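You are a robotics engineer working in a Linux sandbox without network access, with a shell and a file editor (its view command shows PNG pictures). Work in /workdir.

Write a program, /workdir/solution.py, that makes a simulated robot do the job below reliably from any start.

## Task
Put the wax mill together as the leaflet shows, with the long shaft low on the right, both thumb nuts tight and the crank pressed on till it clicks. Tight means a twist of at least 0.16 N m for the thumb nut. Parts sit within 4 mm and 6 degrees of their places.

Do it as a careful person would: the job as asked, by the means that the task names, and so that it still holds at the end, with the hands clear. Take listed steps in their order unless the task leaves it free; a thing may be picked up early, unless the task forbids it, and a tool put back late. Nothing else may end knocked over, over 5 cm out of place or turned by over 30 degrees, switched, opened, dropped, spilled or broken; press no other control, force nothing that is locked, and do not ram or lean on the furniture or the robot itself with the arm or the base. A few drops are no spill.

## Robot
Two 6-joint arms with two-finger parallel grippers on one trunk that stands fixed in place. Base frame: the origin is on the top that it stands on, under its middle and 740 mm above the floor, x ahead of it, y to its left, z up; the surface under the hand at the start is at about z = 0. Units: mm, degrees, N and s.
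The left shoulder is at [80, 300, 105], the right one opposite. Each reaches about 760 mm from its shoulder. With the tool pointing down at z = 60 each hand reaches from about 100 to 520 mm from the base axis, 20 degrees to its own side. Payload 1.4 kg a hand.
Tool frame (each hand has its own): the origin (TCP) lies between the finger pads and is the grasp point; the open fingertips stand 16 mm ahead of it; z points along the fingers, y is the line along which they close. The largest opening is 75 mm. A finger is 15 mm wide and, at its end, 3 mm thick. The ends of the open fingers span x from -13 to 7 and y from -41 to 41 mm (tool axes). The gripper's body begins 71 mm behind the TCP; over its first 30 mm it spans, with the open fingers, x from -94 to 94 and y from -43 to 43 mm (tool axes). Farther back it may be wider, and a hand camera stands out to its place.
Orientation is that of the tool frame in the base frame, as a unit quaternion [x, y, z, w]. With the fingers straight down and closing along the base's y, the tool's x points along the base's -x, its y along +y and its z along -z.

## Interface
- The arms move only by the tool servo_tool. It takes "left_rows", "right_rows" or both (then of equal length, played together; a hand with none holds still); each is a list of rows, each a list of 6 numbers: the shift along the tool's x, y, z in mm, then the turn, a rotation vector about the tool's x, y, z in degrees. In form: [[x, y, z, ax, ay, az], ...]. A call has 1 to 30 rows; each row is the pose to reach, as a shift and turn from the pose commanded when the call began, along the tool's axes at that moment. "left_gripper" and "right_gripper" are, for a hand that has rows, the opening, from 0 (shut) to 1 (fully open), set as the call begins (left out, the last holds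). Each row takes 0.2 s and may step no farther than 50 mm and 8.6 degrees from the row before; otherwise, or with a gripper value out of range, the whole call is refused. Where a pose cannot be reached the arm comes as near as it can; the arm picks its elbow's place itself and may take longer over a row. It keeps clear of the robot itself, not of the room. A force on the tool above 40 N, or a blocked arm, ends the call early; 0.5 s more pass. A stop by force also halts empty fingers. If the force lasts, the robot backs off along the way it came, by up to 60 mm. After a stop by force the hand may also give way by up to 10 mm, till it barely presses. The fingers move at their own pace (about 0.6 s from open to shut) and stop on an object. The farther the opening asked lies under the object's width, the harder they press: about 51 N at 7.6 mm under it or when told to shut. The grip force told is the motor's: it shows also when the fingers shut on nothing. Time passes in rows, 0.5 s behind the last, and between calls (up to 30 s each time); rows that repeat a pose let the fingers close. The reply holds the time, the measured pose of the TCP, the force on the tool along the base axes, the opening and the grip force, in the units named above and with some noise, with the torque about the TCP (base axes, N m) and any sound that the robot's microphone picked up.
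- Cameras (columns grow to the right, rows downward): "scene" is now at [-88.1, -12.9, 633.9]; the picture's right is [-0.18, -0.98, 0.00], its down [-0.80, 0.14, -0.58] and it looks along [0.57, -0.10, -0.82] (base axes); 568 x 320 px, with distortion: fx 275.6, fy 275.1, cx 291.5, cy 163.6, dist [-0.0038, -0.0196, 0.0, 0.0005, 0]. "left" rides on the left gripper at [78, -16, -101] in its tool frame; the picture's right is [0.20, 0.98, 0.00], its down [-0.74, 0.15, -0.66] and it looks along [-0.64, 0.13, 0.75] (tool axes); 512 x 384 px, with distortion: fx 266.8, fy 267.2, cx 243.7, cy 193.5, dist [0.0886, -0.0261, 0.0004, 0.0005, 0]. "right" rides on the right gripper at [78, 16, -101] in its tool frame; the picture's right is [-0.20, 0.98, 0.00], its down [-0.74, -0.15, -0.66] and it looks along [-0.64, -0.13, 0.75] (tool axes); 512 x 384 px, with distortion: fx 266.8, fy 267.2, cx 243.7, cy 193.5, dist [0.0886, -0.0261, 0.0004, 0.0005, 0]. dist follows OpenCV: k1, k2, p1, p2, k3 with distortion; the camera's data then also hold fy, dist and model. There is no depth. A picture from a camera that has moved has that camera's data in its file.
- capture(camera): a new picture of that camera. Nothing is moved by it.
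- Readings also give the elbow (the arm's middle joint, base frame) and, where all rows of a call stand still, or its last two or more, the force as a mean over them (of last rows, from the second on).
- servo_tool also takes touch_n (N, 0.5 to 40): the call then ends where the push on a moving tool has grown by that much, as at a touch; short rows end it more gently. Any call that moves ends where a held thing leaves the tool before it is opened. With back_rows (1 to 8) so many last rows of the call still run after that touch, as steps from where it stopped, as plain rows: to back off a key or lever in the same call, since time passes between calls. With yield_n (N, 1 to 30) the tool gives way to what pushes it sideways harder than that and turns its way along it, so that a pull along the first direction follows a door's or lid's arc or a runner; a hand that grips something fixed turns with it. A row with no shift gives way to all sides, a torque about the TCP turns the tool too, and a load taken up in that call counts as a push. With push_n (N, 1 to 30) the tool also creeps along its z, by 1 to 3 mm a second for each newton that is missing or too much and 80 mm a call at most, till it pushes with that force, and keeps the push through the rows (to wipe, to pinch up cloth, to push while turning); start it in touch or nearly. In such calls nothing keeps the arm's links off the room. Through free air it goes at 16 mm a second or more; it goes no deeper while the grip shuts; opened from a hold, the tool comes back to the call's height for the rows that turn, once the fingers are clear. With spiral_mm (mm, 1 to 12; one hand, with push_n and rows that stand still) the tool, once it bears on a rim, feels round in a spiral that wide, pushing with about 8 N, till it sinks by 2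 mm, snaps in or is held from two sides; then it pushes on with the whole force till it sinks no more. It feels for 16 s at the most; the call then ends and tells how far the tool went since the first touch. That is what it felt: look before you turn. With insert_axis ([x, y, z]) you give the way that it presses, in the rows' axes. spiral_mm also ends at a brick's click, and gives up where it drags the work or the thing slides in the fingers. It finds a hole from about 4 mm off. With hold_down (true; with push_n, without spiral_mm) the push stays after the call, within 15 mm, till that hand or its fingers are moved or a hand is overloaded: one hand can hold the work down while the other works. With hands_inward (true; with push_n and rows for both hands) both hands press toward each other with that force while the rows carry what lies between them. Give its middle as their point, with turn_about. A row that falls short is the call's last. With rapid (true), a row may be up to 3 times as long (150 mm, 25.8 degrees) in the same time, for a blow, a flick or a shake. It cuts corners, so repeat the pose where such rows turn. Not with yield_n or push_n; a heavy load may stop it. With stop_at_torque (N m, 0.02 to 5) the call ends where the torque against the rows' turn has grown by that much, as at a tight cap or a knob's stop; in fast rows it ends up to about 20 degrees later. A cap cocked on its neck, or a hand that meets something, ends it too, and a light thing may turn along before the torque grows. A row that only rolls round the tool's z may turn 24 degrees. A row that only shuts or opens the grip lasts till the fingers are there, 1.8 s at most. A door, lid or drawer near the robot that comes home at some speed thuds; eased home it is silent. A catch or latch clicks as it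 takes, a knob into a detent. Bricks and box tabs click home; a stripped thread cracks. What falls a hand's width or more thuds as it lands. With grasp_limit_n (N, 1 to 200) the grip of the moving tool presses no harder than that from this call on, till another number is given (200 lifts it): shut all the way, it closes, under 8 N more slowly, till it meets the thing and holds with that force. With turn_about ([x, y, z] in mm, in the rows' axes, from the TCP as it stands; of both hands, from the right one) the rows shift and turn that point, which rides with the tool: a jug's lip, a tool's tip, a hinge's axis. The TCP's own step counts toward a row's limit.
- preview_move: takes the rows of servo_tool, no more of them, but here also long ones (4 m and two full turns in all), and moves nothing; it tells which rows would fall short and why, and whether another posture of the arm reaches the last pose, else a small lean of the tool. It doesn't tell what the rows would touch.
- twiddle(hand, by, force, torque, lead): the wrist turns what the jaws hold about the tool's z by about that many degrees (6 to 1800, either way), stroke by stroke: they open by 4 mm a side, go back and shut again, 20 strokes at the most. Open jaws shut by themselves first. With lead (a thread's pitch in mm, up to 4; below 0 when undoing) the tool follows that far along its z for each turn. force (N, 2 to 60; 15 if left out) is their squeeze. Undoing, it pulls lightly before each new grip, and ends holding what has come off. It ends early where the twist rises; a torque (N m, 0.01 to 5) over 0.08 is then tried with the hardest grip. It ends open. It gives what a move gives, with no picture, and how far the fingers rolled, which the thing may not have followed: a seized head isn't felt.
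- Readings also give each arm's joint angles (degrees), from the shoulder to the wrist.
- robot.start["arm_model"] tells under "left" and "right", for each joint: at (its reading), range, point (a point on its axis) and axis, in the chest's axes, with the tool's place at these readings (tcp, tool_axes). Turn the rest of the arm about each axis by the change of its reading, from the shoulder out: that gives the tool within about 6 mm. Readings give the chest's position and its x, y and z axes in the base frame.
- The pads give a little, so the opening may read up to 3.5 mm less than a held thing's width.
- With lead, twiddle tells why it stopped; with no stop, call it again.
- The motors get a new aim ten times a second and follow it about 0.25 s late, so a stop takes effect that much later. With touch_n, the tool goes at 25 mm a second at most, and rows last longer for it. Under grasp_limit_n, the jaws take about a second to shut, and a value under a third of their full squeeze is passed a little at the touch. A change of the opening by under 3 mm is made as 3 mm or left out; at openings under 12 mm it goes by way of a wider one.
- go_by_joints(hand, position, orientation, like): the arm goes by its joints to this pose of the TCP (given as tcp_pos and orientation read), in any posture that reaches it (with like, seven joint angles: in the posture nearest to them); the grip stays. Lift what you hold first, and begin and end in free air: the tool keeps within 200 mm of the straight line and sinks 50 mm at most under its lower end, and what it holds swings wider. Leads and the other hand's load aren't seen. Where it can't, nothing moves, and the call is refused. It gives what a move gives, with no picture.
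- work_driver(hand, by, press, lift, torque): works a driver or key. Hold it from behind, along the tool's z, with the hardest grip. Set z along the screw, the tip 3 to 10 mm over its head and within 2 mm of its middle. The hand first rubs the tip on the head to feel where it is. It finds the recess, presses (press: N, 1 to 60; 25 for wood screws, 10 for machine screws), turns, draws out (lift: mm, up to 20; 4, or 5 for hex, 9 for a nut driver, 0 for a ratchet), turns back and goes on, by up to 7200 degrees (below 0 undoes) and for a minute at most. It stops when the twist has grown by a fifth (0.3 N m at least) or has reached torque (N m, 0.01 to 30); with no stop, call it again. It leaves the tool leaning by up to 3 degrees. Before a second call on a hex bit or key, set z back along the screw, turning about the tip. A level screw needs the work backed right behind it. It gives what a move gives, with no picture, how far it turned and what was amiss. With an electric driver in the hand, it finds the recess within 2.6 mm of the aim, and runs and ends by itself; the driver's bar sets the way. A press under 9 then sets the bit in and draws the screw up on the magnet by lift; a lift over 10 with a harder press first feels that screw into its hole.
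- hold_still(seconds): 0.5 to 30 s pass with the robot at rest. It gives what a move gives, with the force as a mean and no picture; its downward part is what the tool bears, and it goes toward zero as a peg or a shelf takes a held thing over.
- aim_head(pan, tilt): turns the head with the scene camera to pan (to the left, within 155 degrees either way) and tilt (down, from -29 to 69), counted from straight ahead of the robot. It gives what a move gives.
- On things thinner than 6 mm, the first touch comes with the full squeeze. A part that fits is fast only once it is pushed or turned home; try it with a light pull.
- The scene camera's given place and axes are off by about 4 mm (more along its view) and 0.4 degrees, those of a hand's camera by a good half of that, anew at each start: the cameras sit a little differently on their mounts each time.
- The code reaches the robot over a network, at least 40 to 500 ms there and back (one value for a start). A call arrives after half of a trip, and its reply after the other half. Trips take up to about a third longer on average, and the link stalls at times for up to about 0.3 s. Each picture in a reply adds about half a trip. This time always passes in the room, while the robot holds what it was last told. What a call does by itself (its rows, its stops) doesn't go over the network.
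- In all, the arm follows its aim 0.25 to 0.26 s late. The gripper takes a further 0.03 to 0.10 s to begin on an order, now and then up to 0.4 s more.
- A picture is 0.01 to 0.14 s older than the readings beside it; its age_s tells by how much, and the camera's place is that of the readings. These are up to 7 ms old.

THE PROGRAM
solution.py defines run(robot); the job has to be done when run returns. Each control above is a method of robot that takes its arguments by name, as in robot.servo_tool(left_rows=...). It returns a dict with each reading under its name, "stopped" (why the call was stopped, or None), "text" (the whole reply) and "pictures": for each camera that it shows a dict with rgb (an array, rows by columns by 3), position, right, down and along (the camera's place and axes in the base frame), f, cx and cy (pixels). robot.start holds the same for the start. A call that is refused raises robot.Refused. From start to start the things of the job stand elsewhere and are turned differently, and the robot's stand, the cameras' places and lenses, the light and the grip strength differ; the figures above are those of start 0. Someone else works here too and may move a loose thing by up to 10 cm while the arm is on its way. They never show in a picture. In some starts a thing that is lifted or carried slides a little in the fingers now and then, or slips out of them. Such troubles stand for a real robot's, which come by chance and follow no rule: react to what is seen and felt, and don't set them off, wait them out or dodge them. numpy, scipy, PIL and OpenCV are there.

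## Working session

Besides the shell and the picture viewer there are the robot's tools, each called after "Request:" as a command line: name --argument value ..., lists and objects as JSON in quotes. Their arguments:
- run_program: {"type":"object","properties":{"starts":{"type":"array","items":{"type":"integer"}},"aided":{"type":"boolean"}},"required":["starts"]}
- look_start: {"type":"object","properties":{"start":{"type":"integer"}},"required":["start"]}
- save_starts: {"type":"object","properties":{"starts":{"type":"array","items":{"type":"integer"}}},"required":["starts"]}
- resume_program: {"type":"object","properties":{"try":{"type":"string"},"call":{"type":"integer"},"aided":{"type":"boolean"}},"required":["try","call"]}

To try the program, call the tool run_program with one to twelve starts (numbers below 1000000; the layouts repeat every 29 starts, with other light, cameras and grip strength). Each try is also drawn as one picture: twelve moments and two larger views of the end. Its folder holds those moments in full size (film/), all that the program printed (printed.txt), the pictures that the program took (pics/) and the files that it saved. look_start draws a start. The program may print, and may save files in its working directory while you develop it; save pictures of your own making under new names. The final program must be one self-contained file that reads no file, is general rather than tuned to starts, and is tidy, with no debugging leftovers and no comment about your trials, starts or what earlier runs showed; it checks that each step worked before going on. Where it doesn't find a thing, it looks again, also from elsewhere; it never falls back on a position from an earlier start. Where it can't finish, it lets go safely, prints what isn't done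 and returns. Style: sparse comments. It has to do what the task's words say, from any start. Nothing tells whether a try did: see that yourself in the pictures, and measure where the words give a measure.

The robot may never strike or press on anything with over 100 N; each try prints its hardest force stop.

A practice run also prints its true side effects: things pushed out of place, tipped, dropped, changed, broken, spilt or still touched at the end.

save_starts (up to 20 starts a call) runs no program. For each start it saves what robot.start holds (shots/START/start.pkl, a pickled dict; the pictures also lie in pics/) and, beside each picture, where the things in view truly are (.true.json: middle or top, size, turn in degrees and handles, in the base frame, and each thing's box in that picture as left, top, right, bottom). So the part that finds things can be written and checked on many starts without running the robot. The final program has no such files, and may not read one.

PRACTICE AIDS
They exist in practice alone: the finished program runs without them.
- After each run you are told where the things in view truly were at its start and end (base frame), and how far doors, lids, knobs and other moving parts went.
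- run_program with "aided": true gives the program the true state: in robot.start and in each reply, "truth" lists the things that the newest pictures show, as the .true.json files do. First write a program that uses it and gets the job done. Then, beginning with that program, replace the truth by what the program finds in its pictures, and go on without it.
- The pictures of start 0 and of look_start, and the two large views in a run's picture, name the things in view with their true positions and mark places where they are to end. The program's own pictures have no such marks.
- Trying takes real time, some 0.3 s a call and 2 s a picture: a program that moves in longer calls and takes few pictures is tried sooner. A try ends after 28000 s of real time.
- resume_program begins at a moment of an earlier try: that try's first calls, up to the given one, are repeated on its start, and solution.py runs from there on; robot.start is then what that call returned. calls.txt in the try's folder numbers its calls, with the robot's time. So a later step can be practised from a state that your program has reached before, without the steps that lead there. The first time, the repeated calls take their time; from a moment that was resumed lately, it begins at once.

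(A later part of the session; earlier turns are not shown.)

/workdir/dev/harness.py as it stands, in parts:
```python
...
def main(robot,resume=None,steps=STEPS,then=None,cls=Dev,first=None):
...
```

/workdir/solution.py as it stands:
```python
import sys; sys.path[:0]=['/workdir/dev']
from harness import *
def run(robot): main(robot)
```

```bash
cd /workdir && cat src/i_find.py src/j_hands.py
```

```text
from h_plan import *


# ---------------------------------------------------------------- finding things

# For each kind: its colours, the first of them telling most, and the turns on the table worth trying.
LOOKS = dict(frame=(("green",), range(-30, 31, 15)), rack=(("wood", "steel"), range(-30, 31, 15)),
             trough=(("copper",), range(0, 180, 15)), bridge=(("red",), range(0, 180, 15)),
             board=(("brown",), range(0, 180, 12)), block=(("brass",), range(0, 180, 15)),
             crank=(("iron", "wood"), range(0, 360, 15)), nut=(("iron",), [0]),
             long=(("steel",), range(0, 360, 15)), short=(("steel",), range(0, 180, 15)))
TABLE_LOW, TABLE_HIGH = np.array([[-130, -640], [740, 580]])
# The leaflet's print: across, up and how dark it is there.
PRINT = np.array([(y, z, 1.0) for y in (148, 50, -50, -148) for z in (108, 183)]
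                 + [(160, 33, 1), (30, 42, 2), (-85, 40, 2), (-130, 40, 2), (170, 250, 1), (100, 250, 1)]
                 + [(y, z, 0) for y in (196, 99, 0, -99, -196) for z in (110, 190)]
                 + [(y, z, 0) for y in (160, 80, -20) for z in (75, 155)]
                 + [(y, 40, 0) for y in (198, 90, -35)] + [(y, 250, 0) for y in (20, -60, -140)])


SIGHTS = np.array([pose(R=tool_axes(yaw, pitch)) for yaw in range(-180, 180, 15) for pitch in range(5, 81, 15)])


def cut(image, x, y, w, h):
    return cv2.warpAffine(image, np.float32([[1, 0, -x], [0, 1, -y]]), (w, h), flags=cv2.INTER_NEAREST)


class Finder(Planner):
    def __init__(self, robot):
        super().__init__(robot)
        self.trial, self.attempt = Thing("nut", np.eye(4)), None
        cells = np.stack(np.meshgrid(*map(np.arange, TABLE_LOW + 30, TABLE_HIGH - 20, (20, 20)), [10.0]), -1).reshape(-1, 3)
        reach = np.min([norm(cells[:, :2] - arm.base, axis=1) for arm in self.arms], 0)
        self.cells = cells[(reach > 70) & (reach < 640) & (norm(cells, axis=1) > 80)]
        self.unseen, self.hints, self.refuted = np.ones(len(self.cells), bool), [], []

    def clear(self, view, but=None):
        """The pixels that show nothing known."""
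        return cv2.dilate(view.mask(self.in_view(view, but)), np.ones((5, 5))) == 0

    def sightings(self, view, kind, but=None):
        """Poses on the table whose silhouettes cover patches of a kind's colour, with how well they do."""
        shape, (colours, yaws) = SHAPES[kind], LOOKS[kind]
        X = self.table_points(view, np.stack(np.meshgrid(*(np.arange(2, n, 4) for n in view.size)), -1).reshape(-1, 2))
        table = np.uint8(((X[:, :2] > TABLE_LOW) & (X[:, :2] < TABLE_HIGH)).all(1)).reshape(view.size[1] // 4, -1)
        clear = self.clear(view, but) & (cv2.resize(table, view.size, interpolation=cv2.INTER_NEAREST) > 0)
        likes = [np.float32(likeness(view.tint, colour) * clear) for colour in colours]
        C = inv(view.eye.camera(view.pose))
        turns = [flat(0, 0, 0, yaw) @ lying(kind) for yaw in yaws]
        if kind in self.fallen:
            turns += [flat(0, 0, 0, yaw) @ lying(kind, up) for up in SIDES.get(kind, ())[1:] for yaw in range(0, 360, 20)]
        level = min((shape.high - shape.low)[2] / 2, 50)
        patches = cv2.morphologyEx(np.uint8(likes[0] > 0.5), cv2.MORPH_OPEN, np.ones((2, 2)))
        joined = cv2.dilate(patches, np.ones((11, 11) if kind == "rack" else (3, 3)))
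        _, labels, stats, centres = cv2.connectedComponentsWithStats(joined)
        found = []
        for k in np.argsort(-stats[1:, 4])[:12] + 1:
            patch, at = (labels == k) & (patches > 0), self.table_points(view, [centres[k]], level)[0]
            area = np.count_nonzero(view.mask([(shape, C @ flat(*at[:2]) @ lying(kind))], colours[:1]))
            if not 0.15 * area < patch.sum() < 3 * area:
                continue
            tried = []
            for turn in turns:
                T = flat(*at[:2]) @ turn
                for slide in (0.5, 0.1):
                    M = view.mask([(shape, C @ T)], colours)
                    x, y, w, h = cv2.boundingRect(M)
                    if not w:
                        break
                    r = int(slide * max(w, h)) + 2
                    score = sum(cv2.matchTemplate(cut(2 * like - clear, x - r, y - r, w + 2 * r, h + 2 * r),
                                                  np.float32(M[y:y + h, x:x + w] == j + 1), cv2.TM_CCORR)
                                for j, like in enumerate(likes))
                    uv = view.project(apply(C, [*apply(T, middle(kind))[:2], level]))
                    ends = self.table_points(view, [uv, uv + cv2.minMaxLoc(score)[3] - r], level)
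                    T = shifted(T, ends[1] - ends[0])
                M = view.mask([(shape, C @ T)], colours)
                hit = np.array([like[M == j + 1].sum() for j, like in enumerate(likes)])
                whole = np.array([(0.3 + 0.7 * clear[M == j + 1]).sum() for j in range(len(likes))]) + 1
                tried.append((min(hit.sum() / (whole.sum() + (patch & (M == 0)).sum()), 1.6 * (hit / whole).min()), T))
            found.append(sorted(tried, key=lambda t: -t[0]))
        return sorted(found, key=lambda tried: -tried[0][0])

    def spot(self, view, kind, but=None):
        """Where a picture shows things of a kind that are not yet known: cover, share of edges met, pose."""
        found, others = [], self.in_view(view, but)
        for tried in self.sightings(view, kind, but)[:4]:
            fits = []
            count = (8 if kind == "block" and view.eye is not self.head else 3) * (3 if kind in self.fallen else 1)
            for cover, T in tried[:count]:
                if cover > max(0.3, 0.8 * tried[0][0]):
                    self.trial.kind, self.trial.shape, self.trial.T = kind, SHAPES[kind], T
                    self.assume(self.trial, planar(T, 3, 6))
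                    m = self.match(view, self.trial, others)
                    unlikely = (T[2, 2] < 0.9) * (0.1 if view.eye is self.head else 0.02)
                    fits.append((tried[0][0], m["share"] - unlikely, on_table(kind, T @ twist(m["d"]))))
            found += sorted(fits, key=lambda f: f[1])[-1:]
        return sorted(found, key=lambda f: -f[0] * f[1])

    def spot_leaflet(self, view):
        places = np.array([flat(x, y, 0, yaw) for x in range(450, 740, 8) for y in range(-560, 500, 10)
                           for yaw in range(-15, 16, 5)])
        places = inv(view.pose) @ places
        X = np.c_[PRINT[:, 1] * 138 / 265 - 96, PRINT[:, :2]]
        uv = view.project(X @ places[:, :3, :3].swapaxes(1, 2) + places[:, None, :3, 3])
        shown = view.inside(uv) & (view.sample(np.float32(self.clear(view)), uv) > 0.9)
        dark = -view.sample(cv2.GaussianBlur(view.tint[..., 2], (0, 0), 1.5), uv)
        a, b = (shown * (v - (v * shown).sum(1, keepdims=True) / (shown.sum(1, keepdims=True) + 1e-9))
                for v in (dark, PRINT[:, 2]))
        score = (a * b).sum(1) / (norm(a, axis=1) * norm(b, axis=1) + 1) * np.sqrt(shown.mean(1))
        if score.max() > 0.62:
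            T = view.pose @ places[score.argmax()]
            self.lay(Thing("leaflet", T), T, 0, 0)

    def add(self, kind, T, view):
        """Takes a thing as found, unless something else is there or a closer look has ruled it out."""
        X = apply(T, skin(SHAPES[kind], 12))
        if (view.eye is self.head and any(k == kind and norm(p - T[:3, 3]) < 25 for k, p in self.refuted)
                or any(t.shape.distance(apply(inv(self.place(t)), X)).min() < -4 for t in self.things)):
            return
        thing = Thing(kind, T)
        self.lay(thing, T, 6, 8)
        self.track([view], thing, [np.zeros((6, 6))])
        if kind == "rack":
            thing.kind, thing.shape = "cradle", SHAPES["cradle"]
            for roller, seat in IN_CRADLE.items():
                self.lay(Thing(roller, seat), thing.T @ seat, 5, 2)

    def scan(self, view):
        """Takes in the missing things that a picture shows, and notes what else may be one."""
        if view.eye is self.head and not self.of_kind("leaflet"):
            self.spot_leaflet(view)
        for kind in self.missing():
            if kind in self.missing() and (kind not in IN_CRADLE or self.of_kind("cradle")):
                sought = "rack" if kind == "cradle" else kind
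                for cover, share, T in self.spot(view, sought):
                    if cover * share < 0.33:
                        self.hints.append((cover * share, sought, T))
                    elif kind in self.missing():
                        self.add(sought, T, view)
        X = apply(inv(view.eye.camera(view.pose)), self.cells)
        uv, open_table = view.project(X), cv2.erode(np.float32(self.clear(view)), np.ones((7, 7)))
        self.unseen &= ~((X[:, 2] > 0) & view.inside(uv, 15) & (view.sample(open_table, uv[None])[0] > 0.9))

    def scan_by_head(self, pan, tilt):
        self.call("aim_head", pan=pan, tilt=tilt)
        self.scan(self.look(self.head))

    def vantage(self, arms, X, dislike, distances=(200, 260, 320), but=(), busy=()):
        """The arm and pose from which a hand's camera best sees some points, or None.

        dislike rates the directions of view; busy are postures of the other arm, the first of which hides the view."""
        along, tools, costs = SIGHTS[:, :3, 2], [], []
        other = self.other(arms[0])
        hiding = [(t.shape, t.T) for t in self.things if t not in but and not t.hand] + self.fixtures
        hiding += other.bodies(busy[0]) if len(busy) else []
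        seen = np.mean([View.cast([(shape, pose(-x) @ T) for shape, T in hiding], -along)[0] > 300 for x in X], 0)
        outlook = np.where(seen > 0.2, dislike(along) + 10 * (1 - seen), np.inf)[:, None, None]
        cameras = (pose(np.mean(X, 0)) @ SIGHTS[:, None, None] @ spins(2, np.arange(0, 360, 20))[:, None]
                   @ np.array([pose((0, -0.12 * d, -d)) for d in distances]))
        for arm in arms:
            T = cameras @ inv(arm.mount)
            q, room = backward(arm.base, T)
            cost = norm((q - arm.joints()) * JOINT_WORTH, axis=-1) / 300 + 20 / np.maximum(room, 1)
            cost += outlook + np.array(distances) / 100 + shunning(arm, T)
            at = T[..., :3, 3]
            inside = ((at[..., :2] > TABLE_LOW + 60) & (at[..., :2] < TABLE_HIGH - 60)).all(-1) & (at[..., 2] > 95)
            tools.append(T.reshape(-1, 4, 4))
            costs.append(np.where((room > 6) & inside, cost, np.inf).ravel())
        for a, k in cheapest(np.array(costs), 500):
            arm, T = arms[a], tools[a][k]
            q, eye = backward(arm.base, T)[0][None], (T @ arm.mount)[:3, 3]
            points, own = hand_points(arm, 75, False), [(shape, pose(-eye) @ B) for shape, B in arm.bodies(q[0])[3:]]
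            if (all(clearance(arm, q, points, other.bodies(posture), 45)[0] > 35 for posture in busy)
                    and clearance(arm, q, points, self.obstacles(arm, parked=not len(busy)), 30)[0] > 22
                    and View.cast(own, (np.mean(X, 0) - eye)[None])[0][0] > 1):
                return arm, T

    def look_from(self, place):
        """Takes a camera to a place that vantage gave."""
        if not place:
            raise Trouble("no place to look from")
        self.attempt = place
        self.go(*place, 75)
        self.attempt = None
        return self.look(place[0])

    def track(self, views, thing, doubts, least=0.3):
        """Follows a thing that may have moved by any of the doubts; tells whether it is there, or None if hidden."""
        start, results = self.state(), []
        for k, doubt in enumerate(doubts):
            self.restore(start)
            self.loosen(thing, doubt)
            score, verdicts = -0.05 * k, []
            for view in views:
                m = self.match(view, thing)
                score += (m["share"] - 0.4) * m["length"] / (m["length"] + 100)
                if m["length"] > (25 if view.eye is self.head else 60):
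                    verdicts.append(m["share"] > least)
                    if m["share"] > 0.3:
                        self.accept(m)
            results.append((score, any(verdicts) if verdicts else None, self.state()))
        _, found, state = max(results, key=lambda result: result[0])
        self.restore(state if found else start)
        return found

    def search(self, kind):
        """Looks for a missing thing with the head, then with the hands where the head saw too little."""
        self.unseen[:], self.hints = True, []
        for arm in self.arms:
            self.park(arm)
        for pan, tilt in ((-12, 50), (-55, 62), (40, 60), (-95, 69)):
            if kind in self.missing():
                self.scan_by_head(pan, tilt)
        near = self.last_seen.get(kind, np.mean([t.T[:3, 3] for t in self.things] or self.cells, 0))
        for _ in range(8):
            if kind not in self.missing():
                return
            self.hints = [h for h in self.hints if h[0] > 0.12 and h[1] == kind]
            if self.hints:
                best = max(self.hints, key=lambda h: h[0])
                target = best[2][:3, 3]
            else:
                X = self.cells[self.unseen]
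                X = X[np.min([t.shape.distance(apply(inv(t.T), X)) for t in self.things], 0) > 12]
                if not len(X):
                    break
                crowd = np.exp(-norm(X[:, None] - X, axis=2) / 60).sum(1)
                target = X[np.argmax(np.sqrt(crowd) / (norm(X - near, axis=1) + 100))]
            with contextlib.suppress(Trouble):
                self.scan(self.look_from(self.vantage(self.arms, [target + 10 * EZ], lambda along: 3 * along[:, 2])))
            self.unseen &= norm(self.cells - target, axis=1) > 45
            self.hints = [h for h in self.hints if norm(h[2][:3, 3] - target) > 40]
        if kind in self.missing():
            self.fallen.add(kind)
            self.refuted = [r for r in self.refuted if r[0] != kind]
from i_find import *


# ---------------------------------------------------------------- taking and leaving parts

# How far a part may have moved in the fingers (across, between them, downward) or in the mill: hardly, a little, much.
SLIPS = [(0.3, 0.1, 0.3, 0.2, 0.5, 0.2), (1.5, 0.5, 3, 1.2, 5, 1.2), (3, 1, 9, 2.5, 14, 2.5)]
SHAKES = [spread([shift] * 3 + [turn] * 3) for shift, turn in ((0.5, 0.6), (2.5, 4), (6, 9))]
HARDEST = 200


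def sample_points(thing, T, count=8):
    X = skin(thing.shape, 12)
    return apply(T, X[np.linspace(0, len(X) - 1, count).astype(int)])


class Handler(Finder):
    def calibrate(self, arm):
        """Learns the arm's errors from the frame, seen from several sides, and the camera's from the fingers."""
        tips, seen = Thing("tips", np.eye(4)), 0
        tips.hand = arm
        self.assume(tips, spread([0.4, 0.4, 0.4, 0.1, 0.1, 0.1]))
        for x, y, z in ((0.6, 0.5, -0.6), (0.1, 0.75, -0.65), (0.8, 0.2, -0.55), (0.4, 0.4, -0.8), (0.5, 0.7, -0.5)):
            place = self.vantage([arm], apply(self.frame.T, [(0, 0, 90)]),
                                 lambda along: 8 * norm(along - (x, -arm.side * y, z), axis=1), (260, 300), [self.frame])
            view = self.look_from(place)
            m = self.match(view, tips, [])
            if m["share"] > 0.33:
                self.accept(m)
            seen += self.observe(view, self.frame)
            self.scan(view)
            if seen == 3:
                break
        if seen < 2:
            self.forget(self.frame)
            raise Trouble(f"the {arm.hand} camera does not show the frame where it should be")

    def look_at_mill(self, arm):
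        """Pictures by a hand and, if it keeps watch, by the other one."""
        views = [self.look(eye) for eye in (arm, self.other(arm)) if eye is arm or eye.watching]
        for view in views:
            for thing in [self.frame] + [t for t in self.of_kind("bridge") if t.fitted]:
                self.observe(view, thing)
        return views

    def confirm(self, arm, thing):
        """Looks at a part that is to be taken and follows it if it lies elsewhere."""
        view = self.look_at_mill(arm)[0]
        if lowest(thing.kind, thing.T) > 4:
            found = self.track([view], thing, SHAKES[:2 if thing.kind in IN_CRADLE else 3]) is not False
        else:
            self.loosen(thing, planar(thing.T, 0.5, 1))
            m = self.match(view, thing)
            rivals = [(share, T) for cover, share, T in self.spot(view, thing.kind, thing)
                      if cover > 0.4 and norm(T[:3, 3] - thing.T[:3, 3]) < 130]
            share, T = min(rivals, key=lambda r: norm(r[1][:3, 3] - thing.T[:3, 3]), default=(0, None))
            if share > m["share"] + 0.05:
                self.lay(thing, T, 4, 5)
                m = self.match(view, thing)
            if found := m["share"] > 0.3:
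                self.accept(m)
        if not found:
            self.refuted.append((thing.kind, thing.T[:3, 3]))
            self.forget(thing)
            raise Trouble(f"the {thing.kind} is not where it was")

    def stays(self, arm, thing, turn, within):
        """Whether a look shows a part so near to its known pose that the planned grasp still serves."""
        before = thing.T @ turn
        self.confirm(arm, thing)
        change = untwist(inv(before) @ thing.T @ turn)
        return norm(change[:3]) < within and norm(change[3:]) < 15

    def pick(self, thing, side):
        for _ in range(4):
            plan = thing.plan = self.plan(thing, side)
            arm, grasp, turn = plan.arm, plan.grasp, inv(thing.T) @ plan.picked
            self.attempt = arm, plan.picked @ grasp.T
            self.go(arm, plan.picked @ grasp.T @ STANDOFF, grasp.opening)
            if self.stays(arm, thing, turn, 15):
                tool = thing.T @ turn @ grasp.T
                arm.way_out = [tool @ STANDOFF]
                self.straight(arm, tool @ pose(-14 * EZ), tool @ pose(-1.5 * EZ), step=14)
                if self.stays(arm, thing, turn, 6):
                    self.settle(arm, thing.T @ turn @ grasp.T, 1.5, 1)
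                    self.close_on(arm, thing, turn, grasp)
                    self.attempt = None
                    return
                self.withdraw(arm)
        raise Trouble(f"the {thing.kind} did not stay put")

    def close_on(self, arm, thing, turn, grasp):
        self.grip(arm, 0, grasp_limit_n=HARDEST)
        if not max(grasp.width - 4.5, 0.4) < arm.opening < grasp.width + 3:
            self.grip(arm, grasp.opening)
            self.fallen.add(thing.kind)
            self.loosen(thing, planar(thing.T, 4, 8))
            raise Trouble(f"the fingers did not close on the {thing.kind}")
        off = untwist(inv(arm.true()) @ thing.T @ turn @ grasp.T) * [1, 0, 1, 0, 1, 0]
        thing.T, thing.hand, thing.grasp, arm.load = twist(off) @ inv(grasp.T), arm, grasp, thing
        self.assume(thing, spread([1.5, 0.5, 1.5, 1, 2, 1], inv(thing.T)))
        arm.way_out = [LIFT @ arm.true()]
        self.withdraw(arm)
        self.inspect(arm)

    def inspect(self, arm, pressing=False):
        """Looks at the mill and at what a hand holds."""
        thing, tool = arm.load, arm.true()
        pads = inv(thing.T) @ pose(8 * EZ, rot(EY * np.degrees(np.arctan2(-tool[2, 0], -tool[2, 2]))))
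        doubts = [spread(sigmas, pads) + spread([0, 0, 0, 0, 1.5 * sigmas[4] * (thing.kind == "crank"), 0],
                                                pose(HANDLE_X * EX)) for sigmas in SLIPS]
        self.loosen(arm, np.diag(REST_SIGMA ** 2) * (1 if pressing else 0.1), REST)
        if self.track(self.look_at_mill(arm), thing, doubts, 0.18) is False and not pressing:
            self.fallen.add(thing.kind)
            raise Trouble(f"the {thing.kind} is no longer held as it was")

    def carry(self, thing, T, step=12.0):
        self.straight(thing.hand, T @ inv(thing.T), step=step)

    def align(self, thing, approach, k, within=0.7):
        """Brings a held part to one of the poses on its way, by sight."""
        for tries in range(6):
            self.inspect(thing.hand)
            held = dataclasses.replace(thing.grasp, T=inv(thing.T))
            slid = norm(apply(thing.T @ thing.grasp.T, 8 * EZ) - 8 * EZ) > 12
            if slid or not np.isfinite(self.put_cost(thing.hand, thing, approach, held, -1)):
                raise Trouble(f"the {thing.kind} has slid in the fingers")
            miss = norm(untwist(inv(approach.way[k]) @ self.place(thing)) * [1, 1, 1, 0.5, 0.5, 0.5])
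            if miss < within + 0.25 * tries:
                return
            self.carry(thing, approach.way[k])
        raise Trouble(f"the {thing.kind} could not be lined up")

    def post_watch(self, thing, approach):
        """Has the other hand's camera watch a held part, since that hides the mill from its own."""
        arm, other, tools = thing.hand, self.other(thing.hand), approach.way @ inv(thing.T)
        leaving = self.exit_from(arm, thing, tools[2], thing.grasp.release - 2, approach.exits)[1]
        own = (tools[1] @ arm.mount)[:3, 2]
        place = self.vantage([other], np.vstack([sample_points(thing, T, 6) for T in approach.way[1:3]]),
                             lambda along: 4 * np.abs(along @ own) + 3 * np.abs(along[:, 2] + 0.55),
                             busy=backward(arm.base, np.array([tools[1], *tools, *leaving]))[0])
        if place:
            try:
                self.travel(*place, 75)
                other.watching = True
            except Trouble:
                other.shunned.append(place[1])
                if not arm.load:
                    raise
                self.park(other)

    def bring(self, thing, approach):
        """Takes a held part to where it is about to touch."""
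        arm, first = thing.hand, approach.way[0] @ inv(thing.T)
        self.attempt = arm, approach.way[2] @ inv(thing.T)
        if norm((self.place(thing) - approach.way[1])[:2, 3]) < 20 and self.slack(
                arm, [arm.true(), first], arm.opening, self.obstacles(arm)) > 0.5:
            self.straight(arm, first, step=15)
        else:
            self.go(arm, first)
        self.post_watch(thing, approach)
        self.align(thing, approach, 0, 1.5 if thing.kind == "trough" else 3)
        arm.way_out = [arm.true()]
        self.carry(thing, approach.way[1])
        self.align(thing, approach, 1)
        arm.way_out.insert(0, arm.true())

    def press(self, arm, *stops, step=5.0, **options):
        """Leads the tool through poses, as far as it will go."""
        return self.play(arm, lines([arm.true(arm.aim), *stops], step), pressing=True, **options)

    def relax(self, arm):
        self.press(arm, arm.true(between(arm.read, arm.aim, 0.15)))

    def loose_hold(self, thing):
        """Notes that a part no longer moves with the hand."""
        arm, T = thing.hand, self.place(thing)
        arm.load = None
        self.attach(thing, T, [1] * 6)

    def let_go(self, thing, exits):
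        arm = thing.hand
        self.loose_hold(thing)
        self.leave(arm, thing, exits)

    def leave(self, arm, thing, exits):
        self.relax(arm)
        arm.way_out = self.exit_from(arm, thing, arm.true(), thing.grasp.release - 2, exits)[1]
        self.grip(arm, thing.grasp.release)
        self.withdraw(arm)

    def lay_down(self, thing, approach):
        arm = thing.hand
        self.attempt = arm, approach.way[2] @ inv(thing.T)
        self.go(arm, approach.way[0] @ inv(thing.T))
        self.inspect(arm, True)
        arm.way_out = [arm.true()]
        self.press(arm, shifted(arm.true(), -EZ * (lowest(thing.kind, self.place(thing)) + 3)), touch_n=20)
        self.let_go(thing, approach.exits)
        self.lay(thing, on_table(thing.kind, thing.T), 4, 5)
        self.attempt = None
```

```bash
cd /workdir && cat src/k_job.py; cat dev/harness.py
```

```text
from j_hands import *


# ---------------------------------------------------------------- the job

STEPS = [("trough", 1), ("long", 1), ("short", 1), ("block", 1), ("block", -1), ("bridge", 1),
         ("nut", 1), ("nut", -1), ("board", 1), ("crank", 1)]
STROKE, THREAD_PITCH = 100, 1.25
TIGHT, TIGHT_ENOUGH = 0.33, 0.24
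FEATHER_GRIP, LIGHT_GRIP, FIRM_GRIP = 8, 15, 45
HUB = Shape(SHAPES["crank"].pieces[:1])


def seat(kind, side):
    """Where a part belongs in the mill."""
    at = dict(trough=(0, 0, BASE_TOP), long=(0, 0, SHAFT_Z), short=(0, 0, SHAFT_Z + 44),
              block=(0, side * CHEEK_Y, BLOCK_Z), bridge=(0, 0, BRIDGE_Z), board=(PIN_X, 0, BRACKET_TOP),
              nut=(side * STUD_X, side * CHEEK_Y, NUT_Z), crank=(0, SHOULDER_Y, SHAFT_Z))
    return pose(at[kind], rot(EY * 90 * (kind == "crank")))


class Job(Handler):
    def survey(self):
        self.search("frame")
        if not self.of_kind("frame"):
            raise Trouble("the frame was not found")
        for arm in self.arms:
            self.calibrate(arm)
        self.find_all()

    def find_all(self):
        for kind in COUNT:
            if kind in self.missing():
                self.search(kind)

    def miss(self, thing, side):
        """A part's shift and turn from its seat, in the mill's axes."""
        S, P = seat(thing.kind, side), inv(self.frame.T) @ self.place(thing)
        if thing.kind in (*ROUND, "crank"):
            axis = ROUND.get(thing.kind, EY)
            return np.r_[(P - S)[:3, 3], np.degrees(np.cross(axis, P[:3, :3] @ axis))]
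        return min((untwist(inv(S) @ P @ turn) for turn in SYMMETRIES[thing.kind]), key=lambda d: norm(d[3:]))

    def sits(self, thing, side):
        miss = self.miss(thing, side) / (1 + 0.25 * thing.refits)
        if thing.kind in (*IN_CRADLE, "crank"):
            miss[1] /= 2
        return norm(miss[:3]) < 3.3 and norm(miss[3:]) < 4.5

    def look_from_afar(self, thing):
        """Looks at a part in the mill from a good place; tells whether it is there, or None if it is hidden."""
        place = self.vantage(self.arms, sample_points(thing, thing.T), lambda along: 3 * np.abs(along[:, 2] + 0.55),
                             (170, 220, 270), [thing])
        if place:
            view = self.look_from(place)
            self.observe(view, self.frame)
            return self.track([view], thing, SHAKES)

    def choose(self, kind, side):
        """A part of a kind that is not yet fitted; one that was lost over its seat is sought there first."""
        home = self.frame.T @ seat(kind, side)
        if kind in self.missing() and norm((self.last_seen.get(kind, np.zeros(3)) - home[:3, 3])[:2]) < 40:
            thing = Thing(kind, home)
            self.attach(thing, home, [1] * 6)
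            if self.look_from_afar(thing):
                self.things.append(thing)
                thing.placed = self.sits(thing, side) and kind not in ("nut", "crank")
        if all(t.fitted for t in self.of_kind(kind)):
            self.search(kind)
        loose = [t for t in self.of_kind(kind) if not t.fitted]
        if not loose:
            raise Trouble(f"the {kind} was not found")
        return max(loose, key=lambda t: (lowest(kind, t.T) > 4, side * t.T[1, 3]))

    def fetch(self, thing, side):
        """Takes a part so that it can be fitted, laying it down in between where that is needed."""
        for _ in range(6):
            self.pick(thing, side)
            thing.plan = self.plan(thing, side)
            if thing.plan.approach.frame:
                return thing.plan.approach
            self.lay_down(thing, thing.plan.approach)
        raise Trouble(f"the {thing.kind} could not be taken the right way")

    # ------------------------------------------------------------ parts that are set in

    def shortfall(self, thing, approach):
        return (approach.way[2] - self.place(thing))[:3, 3] @ approach.direction

    def nudge(self, thing, approach, advance):
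        """Moves the command on along the way, and against what the part is seen to be off its line."""
        arm, P, goal, way = thing.hand, self.place(thing), approach.way[2], approach.direction
        off = (goal - P)[:3, 3] - way * self.shortfall(thing, approach)
        turn = np.degrees(np.cross(P[:3, 1], goal[:3, 1])) if thing.kind == "crank" else rotvec(goal @ inv(P))
        aim = shifted(turned(arm.true(arm.aim), 0.8 * turn, P[:3, 3]), 0.5 * off + advance * way)
        stopped = self.press(arm, aim, aim, step=max(3, advance / 4))["stopped"]
        self.inspect(arm, True)
        return stopped

    def lower(self, thing, approach):
        """Leads a part along the last stretch, by short steps while it may catch on a rim; tells what is left."""
        arm, length = thing.hand, norm((approach.way[2] - approach.way[1])[:3, 3])
        left, stalls = self.shortfall(thing, approach), 0
        for _ in range(12):
            if left < 1.2 or stalls > (0 if left < 2.5 else 2):
                break
            step = min(left + 2.5 + 2 * stalls, 6.5 if length - left < 8 else 11 if stalls else 30)
            self.nudge(thing, approach, step - (arm.true(arm.aim) - arm.true())[:3, 3] @ approach.direction)
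            before, left = left, self.shortfall(thing, approach)
            stalls = stalls + 1 if before - left < 1.5 else 0
        return left

    def feel_round(self, thing, approach):
        arm = thing.hand
        self.grip(arm, None, push_n=8, spiral_mm=4, insert_axis=(approach.direction @ arm.true()[:3, :3]).tolist())
        arm.aim = arm.read
        self.inspect(arm, True)

    def insert(self, thing, approach, short=3.0):
        for attempt in range(4):
            left = self.lower(thing, approach)
            if left > short and attempt % 2:
                self.feel_round(thing, approach)
                left = self.lower(thing, approach)
            if left <= short:
                return
            self.press(thing.hand, pose(-2 * approach.direction) @ approach.way[1] @ inv(thing.T))
            self.align(thing, approach, 1)
        raise Trouble(f"the {thing.kind} did not go in")

    def set_in(self, thing, approach):
        self.insert(thing, approach)
        thing.placed = True
        self.let_go(thing, approach.exits)

    def check_seat(self, thing, side, arm):
        """Makes sure that a part which was let go sits in its place."""
        self.attach(thing, self.frame.T @ pose(EY * self.miss(thing, side)[1]) @ seat(thing.kind, side), [1] * 6)
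        seen = arm and self.track(self.look_at_mill(arm), thing, SHAKES)
        if not (seen and self.sits(thing, side)):
            seen = self.look_from_afar(thing)
        if seen is False:
            self.fallen.add(thing.kind)
            self.forget(thing)
        if seen is False or not self.sits(thing, side):
            thing.placed, thing.refits = False, thing.refits + 1
            raise Trouble(f"the {thing.kind} does not sit in its place")

    # ------------------------------------------------------------ nuts

    def stroke(self, thing, height, first, last):
        """The tool's poses as it turns a nut at a height from one angle to another."""
        start = thing.plan.approach.stops[2].copy()
        start[2, 3] = height
        angles = np.linspace(first, last, int(abs(last - first) / 8) + 2)
        return self.frame.T @ start @ spins(2, -angles) @ (inv(thing.T) if thing.hand else thing.grasp.T)

    def stroke_angle(self, thing):
        return -yaw_of(thing.plan.arm.true() @ inv(self.stroke(thing, NUT_Z, 0, 0)[0]))

    def start_nut(self, thing, approach):
        """Turns a nut onto its stud and keeps hold of it until a light pull shows that the thread has caught."""
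        arm = thing.hand
        for _ in range(4):
            self.press(arm, self.stroke(thing, STUD_TOP - 3, 0, 0)[0], step=2)
            self.play(arm, self.stroke(thing, STUD_TOP - 3, 0, STROKE), pressing=True)
            self.inspect(arm, True)
            if self.caught(thing):
                thing.placed = True
                return self.loose_hold(thing)
            self.play(arm, self.stroke(thing, STUD_TOP + 4, STROKE, 0))
            self.align(thing, approach, 1)
        raise Trouble("the nut did not catch the thread")

    def caught(self, thing):
        arm, low = thing.hand, thing.hand.true()
        self.press(arm, pose(7 * EZ) @ low)
        if arm.true()[2, 3] - low[2, 3] < 3.5:
            self.press(arm, low)
            return True
        return False

    def tighten(self, thing, side, arm):
        """Runs a nut down in a light grip, then turns it in a firm one until two strokes in a row meet the torque."""
        home = self.frame.T @ seat("nut", side)
        self.attach(thing, pose(EZ * max(self.miss(thing, side)[2], 0)) @ home, [0.3, 0.3, 1, 0.2, 0.2, 0.1])
        if not arm:
            arm = thing.plan.arm
            self.go(arm, self.stroke(thing, thing.T[2, 3], 0, 0)[0] @ STANDOFF, thing.grasp.opening)
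            self.look_at_mill(arm)
            self.straight(arm, self.stroke(thing, thing.T[2, 3], 0, 0)[0], step=12)
            self.settle(arm, self.stroke(thing, thing.T[2, 3], 0, 0)[0], 1.2)
        stops = 0
        for count in range(45):
            above = max(self.miss(thing, side)[2], 0)
            self.reach_back(arm, thing, NUT_Z + above, count % 3 == 0)
            firm = above < 1.5 or count > 18
            self.grip(arm, 0, grasp_limit_n=HARDEST if count > 30 else FIRM_GRIP if firm else LIGHT_GRIP)
            if abs(arm.opening - thing.grasp.width) > 4:
                self.grip(arm, 44)
                self.fallen.add("nut")
                self.forget(thing)
                raise Trouble("the nut is not on its stud")
            stopped = self.turn_nut(arm, thing, NUT_Z + above - 0.5, firm and (TIGHT_ENOUGH if count > 30 else TIGHT))
            stopped &= above < 3
            stops = stops + 1 if stopped and (not stops or self.stroke_angle(thing) < 50) else int(stopped)
            if stops == 2:
                return self.leave(arm, thing, thing.plan.approach.exits)
        raise Trouble("the nut did not get tight")

    def reach_back(self, arm, thing, height, look):
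        arm.way_out = [arm.true() @ STANDOFF]
        self.run_free(arm, [arm.true(between(arm.read, arm.aim, 0.5))] * 3
                      + list(self.stroke(thing, height, self.stroke_angle(thing), 0)), opening=44, pressing=True)
        arm.way_out = [arm.true() @ STANDOFF]
        if look:
            self.track(self.look_at_mill(arm), thing, [spread([0.1, 0.1, 1, 0.1, 0.1, 0])])

    def turn_nut(self, arm, thing, height, torque):
        """One stroke; tells whether the torque stopped it."""
        reply = self.play(arm, self.stroke(thing, height, 0, STROKE)[1:], pressing=True,
                          **dict(stop_at_torque=torque) if torque else {})
        thing.T = shifted(thing.T, -EZ * THREAD_PITCH * self.stroke_angle(thing) / 360 * (height > NUT_Z - 0.5))
        return bool(reply["stopped"]) and "torque" in reply["stopped"]

    # ------------------------------------------------------------ crank

    def press_on(self, thing, approach):
        """Slips the crank onto the shaft and pushes, keeping it straight, until it is heard to click."""
        arm, self.clicks = thing.hand, 0
        self.insert(thing, approach, 9)
        for _ in range(22):
            if self.clicks or self.nudge(thing, approach, 4):
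                break
        self.relax(arm)
        if not self.clicks:
            raise Trouble("the crank did not click")
        self.inspect(arm, True)
        thing.placed = True
        self.loose_hold(thing)
        self.wind_down(arm, thing)
        self.leave(arm, thing, approach.exits)

    def winding_way(self, arm, thing, spin, back):
        """Tool poses that take the handle round by an angle, rolling and leaning about it as needed."""
        tool, handle = arm.true(between(arm.read, arm.aim, 0.5)), apply(thing.T, (HANDLE_X, -46, 0))
        bodies = self.obstacles(arm, [thing]) + [(HUB, thing.T)]
        turns = sorted(itertools.product(range(-75, 76, 15), range(-30, 31, 6)),
                       key=lambda turn: abs(turn[0] - spin / 2) + 2 * abs(turn[1]))

        def at(share, angle, roll, lean):
            leaning = turned(tool, tool[:3, 1] * lean * min(2 * share, 1), handle)
            moved = apply(turned(pose(back * share), EY * angle * share, thing.T[:3, 3]), handle)
            return shifted(turned(leaning, EY * roll * share, handle), moved - handle)

        for turn in turns:
            if self.slack(arm, [at(1, spin, *turn), at(1, spin, *turn) @ STANDOFF], 34, bodies) > 1.3:
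                for angle in (spin, spin - 360 * np.sign(spin)):
                    way = [at(share, angle, *turn) for share in np.linspace(0, 1, int(abs(angle) / 7) + 2)]
                    if self.slack(arm, way, 34, bodies) > 1.3:
                        return way

    def wind_down(self, arm, thing):
        """Turns the crank by its handle, which rolls in a light grip, until it hangs."""
        arm.way_out = [arm.true() @ STANDOFF]
        self.park(self.other(arm))
        for _ in range(3):
            P = thing.T
            spin, back = np.degrees(np.arctan2(P[0, 0], -P[2, 0])), -EY * np.clip(self.miss(thing, 1)[1], 0, 3)
            way = abs(spin) > 3 and self.winding_way(arm, thing, spin, back)
            if not way:
                return
            self.grip(arm, 0, grasp_limit_n=FEATHER_GRIP)
            self.play(arm, way, pressing=True)
            arm.way_out = [arm.true() @ STANDOFF]
            self.grip(arm, thing.grasp.release)
            thing.T = turned(pose(back) @ P, EY * spin, P[:3, 3])
            self.track(self.look_at_mill(arm), thing, [spread([0.3, 2, 0.3, 0.3, turn, 0.3]) for turn in (3, 12)])

    # ------------------------------------------------------------ the order of work

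    def fit(self, kind, side):
        begin = dict(nut=self.start_nut, crank=self.press_on).get(kind, self.set_in)
        complete = self.tighten if kind == "nut" else self.check_seat
        thing, arm = self.choose(kind, side), None
        if not thing.placed:
            approach = self.fetch(thing, side)
            arm = thing.hand
            self.bring(thing, approach)
            begin(thing, approach)
        complete(thing, side, arm)
        self.attach(thing, thing.T, [0.7] * 6)
        thing.fitted = True

    def recover(self):
        """Gets both hands free and into the open."""
        for arm in self.arms:
            if not arm.load and arm.squeeze > 3 and arm.opening > 1:
                self.grip(arm, arm.opening + 12)
            try:
                self.withdraw(arm)
            except Trouble:
                if thing := arm.load:
                    approach = thing.plan.approach
                    thing.placed = bool(approach.frame) and norm((self.place(thing) - approach.way[2])[:3, 3]) < 12
                    self.let_go(thing, [None])
            if arm.load:
                self.lay_down(arm.load, self.plan(arm.load, 1, stopover=True).approach)

    def persist(self, step, *arguments):
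        """Tries a step until it works, shunning what failed; now and then the loose parts are sought anew."""
        for attempt in range(10):
            self.attempt = None
            try:
                self.recover()
                if attempt % 4 == 3 and arguments:
                    for thing in [t for t in self.things if t.kind in TAKEN and lowest(t.kind, t.T) < 4]:
                        self.forget(thing)
                    self.find_all()
                step(*arguments)
                return True
            except (Trouble, np.linalg.LinAlgError) as trouble:
                self.report(trouble)
                if self.attempt:
                    self.attempt[0].shunned.append(self.attempt[1])
        return False

    def report(self, trouble):
        print(f"Trying again: {trouble}.")

    def work(self):
        done = 0
        if self.persist(self.survey):
            while done < len(STEPS) and self.persist(self.fit, *STEPS[done]):
                done += 1
        self.persist(lambda: [self.park(arm) for arm in self.arms])
        print("Not done: " + ", ".join(kind for kind, _ in STEPS[done:]) if STEPS[done:] else "The mill is assembled.")


TAKEN = {kind for kind, _ in STEPS}


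def run(robot):
    Job(robot).work()
import sys, os, pickle, time, traceback, glob
sys.path[:0]=['/workdir/src','/workdir/dev','/workdir/tmp']
import importlib
from k_job import *
import k_job
from viz import overlay, truth_pose
np.set_printoptions(linewidth=200,suppress=True,precision=1)
from viz import NAMED
NAME={id(v):k for k,v in NAMED.items()}
def _named(k): return NAMED[k]
Shape.__reduce__=lambda s:(_named,(NAME[id(s)],))
class Tap:
    limit=2200
    def __init__(s,robot,n=0):
        s.robot=robot; s.start=robot.start; s.Refused=robot.Refused; s.n=n; s.t=robot.start['time_s']; s.truth=robot.start.get('truth'); s.out=open('calls.log','w')
    def __getattr__(s,name):
        def f(**k):
            if s.t>s.limit: raise TimeoutError
            try: r=getattr(s.robot,name)(**k)
            except s.Refused as e:
                print('REFUSED',name,e); raise
            s.n+=1; s.t=r.get('time_s',s.t); s.truth=r.get('truth',s.truth); s.last=r
            h=[h for h in HANDS if h+'_rows' in k or k.get('hand')==h]
            line='%d %.1f %s '%(s.n,s.t,name)+' '.join('%s=%s'%(a,len(b) if a.endswith('rows') and a!='back_rows' else np.round(b,2) if not isinstance(b,str) else b) for a,b in k.items())
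            for x in h: line+=' | %s F%s M%s o%.1f g%.0f'%(r[x+'_tcp_pos'],r[x+'_force'],r[x+'_wrist_torque'],r[x+'_opening'],r[x+'_gripper_force'])
            extra=[l for l in r['text'].split('\n') if l and 'joints allow' not in l and not any(l.startswith(p) for p in('time_s','left_','right_','chest','head pan','truth','stops so far'))]
            s.out.write(line+' '+' '.join(extra)[:400]+'\n'); s.out.flush()
            if (r.get('stopped') and 'stop_at_torque' not in k) or 'heard' in r['text']: print('  !',s.n,' '.join(extra)[:110])
            return r
        return f
class Dev(Job):
    views=None; tracking=False; verbose=True; side=1; step=0
    def log(s,*a):
        with open('log.txt','a') as f: print(*a,file=f)
    def say(s,*a): s.log('[%d %.0fs]'%(s.robot.n,s.robot.t),*a)
    def tell(s,*a): s.say(*a); print('[%d %.0fs]'%(s.robot.n,s.robot.t),*a,flush=True)
    def flush(s,keep=0):
        s.views=s.views or []
        while len(s.views)>keep:
            v=s.views.pop(0); os.makedirs('ov',exist_ok=True)
            pickle.dump(dict(pic=v.pic,eye=v.eye.hand,items=[(t.kind,T) for t,T in v.drawn.items()],others=[(t.kind,T) for t,T in v.all],white=s.white.get(v.eye),truth=v.truth,state=v.state,label=v.label,prior=v.prior),open('ov/%04d.pkl'%v.n,'wb'))
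    def shot(s,eye,picture):
        s.flush(1); v=super().shot(eye,picture); v.drawn={}; v.truth=s.robot.truth; v.n=s.robot.n; v.pic=picture; v.label=''; v.prior=[]; s.views.append(v)
        v.state=pickle.dumps({k:x for k,x in s.__dict__.items() if k not in('robot','views')})
        v.all=[(t,s.seen_from(v,t)) for t in s.things]
        return v
    def match(s,view,thing,others=None):
        m=super().match(view,thing,others); m['thing']=thing; m['view']=view
        m['T0']=s.seen_from(view,thing)
        if thing is not s.trial and m['length']>0:
            view.prior.append((thing.kind,m['T0'],m['before'],m['share'],[(NAME[id(a)],T) for a,T in (s.in_view(view,thing) if others is None else others) if id(a) in NAME]))
            if m['length']>0: view.label+=' %s%d'%(thing.kind[:3],100*m['share'])
        return m
    def accept(s,m):
        super().accept(m); v=m['view']; t=m['thing']
        v.drawn[t]=s.seen_from(v,t)
        if s.verbose and not s.tracking: s.log('    %d %s %s sh%.2f len%d d%s sd%s'%(v.n,v.eye.hand[0],t.kind,m['share'],m['length'],m['d'],np.sqrt(np.diag(m['after']))))
    def add(s,kind,T,view):
        n=len(s.things); super().add(kind,T,view); s.say('add',kind,T[:2,3],round(yaw_of(T)),'up',T[2,:3],len(s.things)>n)
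    def plan(s,thing,side,**k):
        p=super().plan(thing,side,**k); g=p.grasp.T; w=p.approach.way[2]
        s.say('plan',thing.kind,p.arm.hand,'w',p.grasp.width,'pad',apply(g,8*EZ),'z',g[:3,2].round(2).tolist(),'final c%.1f'%p.approach.cost if p.approach.frame else 'hop %s'%w[:2,3])
        return p
    def inspect(s,arm,*a,**k):
        t=arm.load; r=super().inspect(arm,*a,**k); P=inv(s.frame.T)@s.place(t)
        s.say('held',t.kind,'at',P[:3,3],'miss',s.miss(t,s.side)[3:],'TRUE',s.true_of(t)); return r
    def true_of(s,t):
        tr=s.robot.truth
        if not tr: return ''
        tr=tr['things'] if isinstance(tr,dict) else tr
        c=apply(s.place(t),(t.shape.low+t.shape.high)/2)
        near=[x for x in tr if truth_pose(x)[0]==t.kind]
        if not near: return '-'
        x=min(near,key=lambda x:norm(c-x['centre'])); F=s.frame.T[:3,3]; F0=np.array([round((F[0]+2)/50)*50-2,round(F[1]/50)*50,0])
        return '%s yaw %s tilt %s err %s'%(np.array(x['centre'])-F0,x['yaw'],x['tilt'],(c-F)-(np.array(x['centre'])-F0))
    def track(s,views,t,*a):
        s.tracking=True; T0=t.T; r=super().track(views,t,*a); s.tracking=False
        views=[v for v in views if v]
        for v in views:
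            if r: v.drawn[t]=s.seen_from(v,t)
        s.log('    %d track %s %s'%(s.robot.n,t.kind,r),*['%s:%s'%(v.eye.hand[0],'/'.join('%d'%(100*p[3]) for p in v.prior if p[0]==t.kind)) for v in views],'moved',untwist(inv(T0)@t.T))
        if not t.hand and t.placed: s.say('check',t.kind,r,s.miss(t,s.side),'TRUE',s.true_of(t))
        return r
    def route(s,arm,goal,opening):
        t0=time.process_time(); w=super().route(arm,goal,opening)
        if arm.load:
            P=forward(arm.base,joint_lines(w,12))[0]@arm.load.T; z=np.array([lowest(arm.load.kind,T) for T in P]); d=norm(np.diff(P[:,:3,3],axis=0),axis=1)
            s.say('route',arm.load.kind,'low' if len(w)>4 else 'SWAY','len %.0f high %.0f max %.0f minx %.0f t %.1f'%(d.sum(),d[z[1:]>75].sum(),z.max(),P[:,0,3].min(),time.process_time()-t0))
        return w
    def post_watch(s,t,ap):
        super().post_watch(t,ap); o=s.other(t.hand); C=o.true()@o.mount
        s.say('watch',o.watching,o.hand,C[:3,3]-s.frame.T[:3,3],C[:3,2].round(2).tolist())
        if not o.watching: s.tell('no watcher for',t.kind)
    def turn_nut(s,arm,t,height,firm):
        r=super().turn_nut(arm,t,height,firm); d=arm.true()[:3,3]-t.T[:3,3]; M=arm.torque[2]+np.cross(d,arm.force)[2]/1000
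        (s.tell if r else s.say)('stroke h%.1f firm %.2f angle %.0f M %.2f g%.0f'%(height,firm,s.stroke_angle(t),M,arm.squeeze),r); return r
    def wind_down(s,arm,t):
        ang=lambda:round(np.degrees(np.arctan2(t.T[0,0],-t.T[2,0])))
        a=ang(); super().wind_down(arm,t); s.tell('wound',a,'->',ang())
    def report(s,e): s.tell('TROUBLE',e,[f.name for f in traceback.extract_tb(e.__traceback__)][2:][-4:])
    def bring(s,thing,approach): super().bring(thing,approach); s.checkpoint('at_%s%d'%(thing.kind,s.side),thing=thing,approach=approach)
    def checkpoint(s,name,**extra):
        s.flush(); d={k:v for k,v in s.__dict__.items() if k!='robot'}
        pickle.dump((d,s.robot.n,dict(extra,step=s.step)),open('ck_%s.pkl'%name,'wb')); s.say('CHECKPOINT',name)
def load(robot,path,cls=Dev):
    d,n,extra=pickle.load(open(path,'rb'))
    job=cls.__new__(cls); job.__dict__.update(d); job.robot=Tap(robot,n)
    return job,extra
def main(robot,resume=None,steps=STEPS,then=None,cls=Dev,first=None):
    job=None
    try:
        if resume:
            job,extra=load(robot,resume,cls); start=extra['step']
            if first: first(job,extra); start+=1
        else:
            job=cls(Tap(robot)); start=0
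            if not job.persist(job.survey): return
            if job.missing(): job.tell('missing',job.missing())
        for i in range(start,len(steps)):
            job.step=i; job.checkpoint(str(i)); job.side=steps[i][1]; job.say('STEP',steps[i])
            if not job.persist(job.fit,*steps[i]): job.tell('GAVE UP',steps[i]); break
            t=min((t for t in job.of_kind(steps[i][0]) if t.fitted),key=lambda t:norm(job.miss(t,job.side)[:3]))
            job.say('miss',t.kind,job.miss(t,job.side))
        job.checkpoint('end')
        if then: then(job)
        job.persist(lambda:[job.park(a) for a in job.arms])
    except Trouble as e: print('TROUBLE',e,[f.name for f in traceback.extract_tb(e.__traceback__)][1:])
    except Exception: traceback.print_exc(file=sys.stdout,limit=-3)
    if job: job.flush(); job.tell('end')

def replay(run,n):
    """world state before picture n of a run, and that picture's view"""
    d=pickle.load(open(glob.glob('/workdir/runs/%s*/ov/%04d.pkl'%(run,n))[0],'rb'))
    W=Job.__new__(Job); W.__dict__.update(pickle.loads(d['state']))
    eye=W.head if d['eye']=='scene' else W.arms[HANDS.index(d['eye'])]
    return W,W.shot(eye,d['pic']),d

def which(robot,*paths):
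    """the checkpoint whose readings match those that the program starts with"""
    def err(p):
        d=pickle.load(open(p,'rb'))[0]
        return sum(norm(a.read[:3,3]-robot.start[a.hand+'_tcp_pos']) for a in d['arms'])
    ps=[q for p in paths for q in glob.glob('/workdir/runs/'+p)]
    p=min(ps,key=err); print('resume',p[14:],round(err(p),1)); return p
def start_number(robot):
    def err(p): return norm(np.subtract(pickle.load(open(p,'rb'))['pictures']['scene']['position'],robot.start['pictures']['scene']['position']))
    p=min(glob.glob('/workdir/shots/*/start.pkl'),key=err)
    return int(p.split('/')[-2]) if err(p)<.3 else None
```

```bash
cd /workdir && cat > build.sh <<'EOF'
#!/bin/bash
# builds the single file; with "dev" installs the harness stub instead
cd /workdir
if [ "$1" = dev ]; then
printf "import sys; sys.path[:0]=['/workdir/dev']\nfrom harness import *\ndef run(robot): main(robot)\n" > solution.py
else
python3 - <<'P'
import glob,re
t=''.join(re.sub(r'^from [a-k]_\w+ import \*\n','',open(f).read()) for f in sorted(glob.glob('src/[a-k]_*.py')))
open('tmp/built.py','w').write(t)
P
[ "$1" = only ] || cp tmp/built.py solution.py
python3 -m pyflakes tmp/built.py 2>/dev/null; wc -l tmp/built.py; awk 'length>125{print FILENAME": "FNR}' tmp/built.py
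fi
EOF
chmod +x build.sh; ./build.sh only; cat tmp/show.sh tmp/ovs.py; ls runs/019_start0 | head -30
```

```text
2160 tmp/built.py
tmp/built.py: 317
#!/bin/bash
# show.sh run from to : merged log and calls
r=$(ls -d /workdir/runs/$1* | head -1)
( grep -v capture $r/calls.log | sed 's/left joints.*//; s/right joints.*//; s/servo_tool //; s/^\([0-9]*\) /\1 0 C /'; sed 's/^ *\[*\([0-9]*\) /\1 1 /' $r/log.txt ) | sort -s -n -k1,1 -k2,2 | awk -v a=$2 -v b=$3 '$1>=a && $1<=b {$2=""; print}' | grep -v "${4:-XXXX}" | cut -c1-190
# ovs.py cols scale run:n ...
from viz import *
import glob
cols=int(sys.argv[1]); sc=float(sys.argv[2]); ims=[]
for a in sys.argv[3:]:
    run,ns=a.split(':')
    for n in ns.split(','):
        d=pickle.load(open(glob.glob('/workdir/runs/%s/ov/%04d.pkl'%(run if '_' in run else '015_start'+run,int(n)))[0],'rb')); v=View(d['pic'])
        it=[(SHAPES[k],T) for k,T in d['items']]
        ims.append(overlay(v,[(s,T,[o for o in it if o[1] is not T]) for s,T in it],sc,run[-2:]+':'+n+d['label'][:60]))
mont(ims,cols,'/workdir/tmp/a.png')
calls.log
calls.txt
ck_0.pkl
ck_1.pkl
ck_2.pkl
ck_3.pkl
ck_4.pkl
ck_5.pkl
ck_6.pkl
ck_7.pkl
ck_8.pkl
ck_9.pkl
ck_at_block-1.pkl
ck_at_block1.pkl
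ck_at_board1.pkl
ck_at_bridge1.pkl
ck_at_crank1.pkl
ck_at_long1.pkl
ck_at_nut-1.pkl
ck_at_nut1.pkl
ck_at_short1.pkl
ck_at_trough1.pkl
film
film.png
log.txt
ov
pics
printed.txt
solution.py
```

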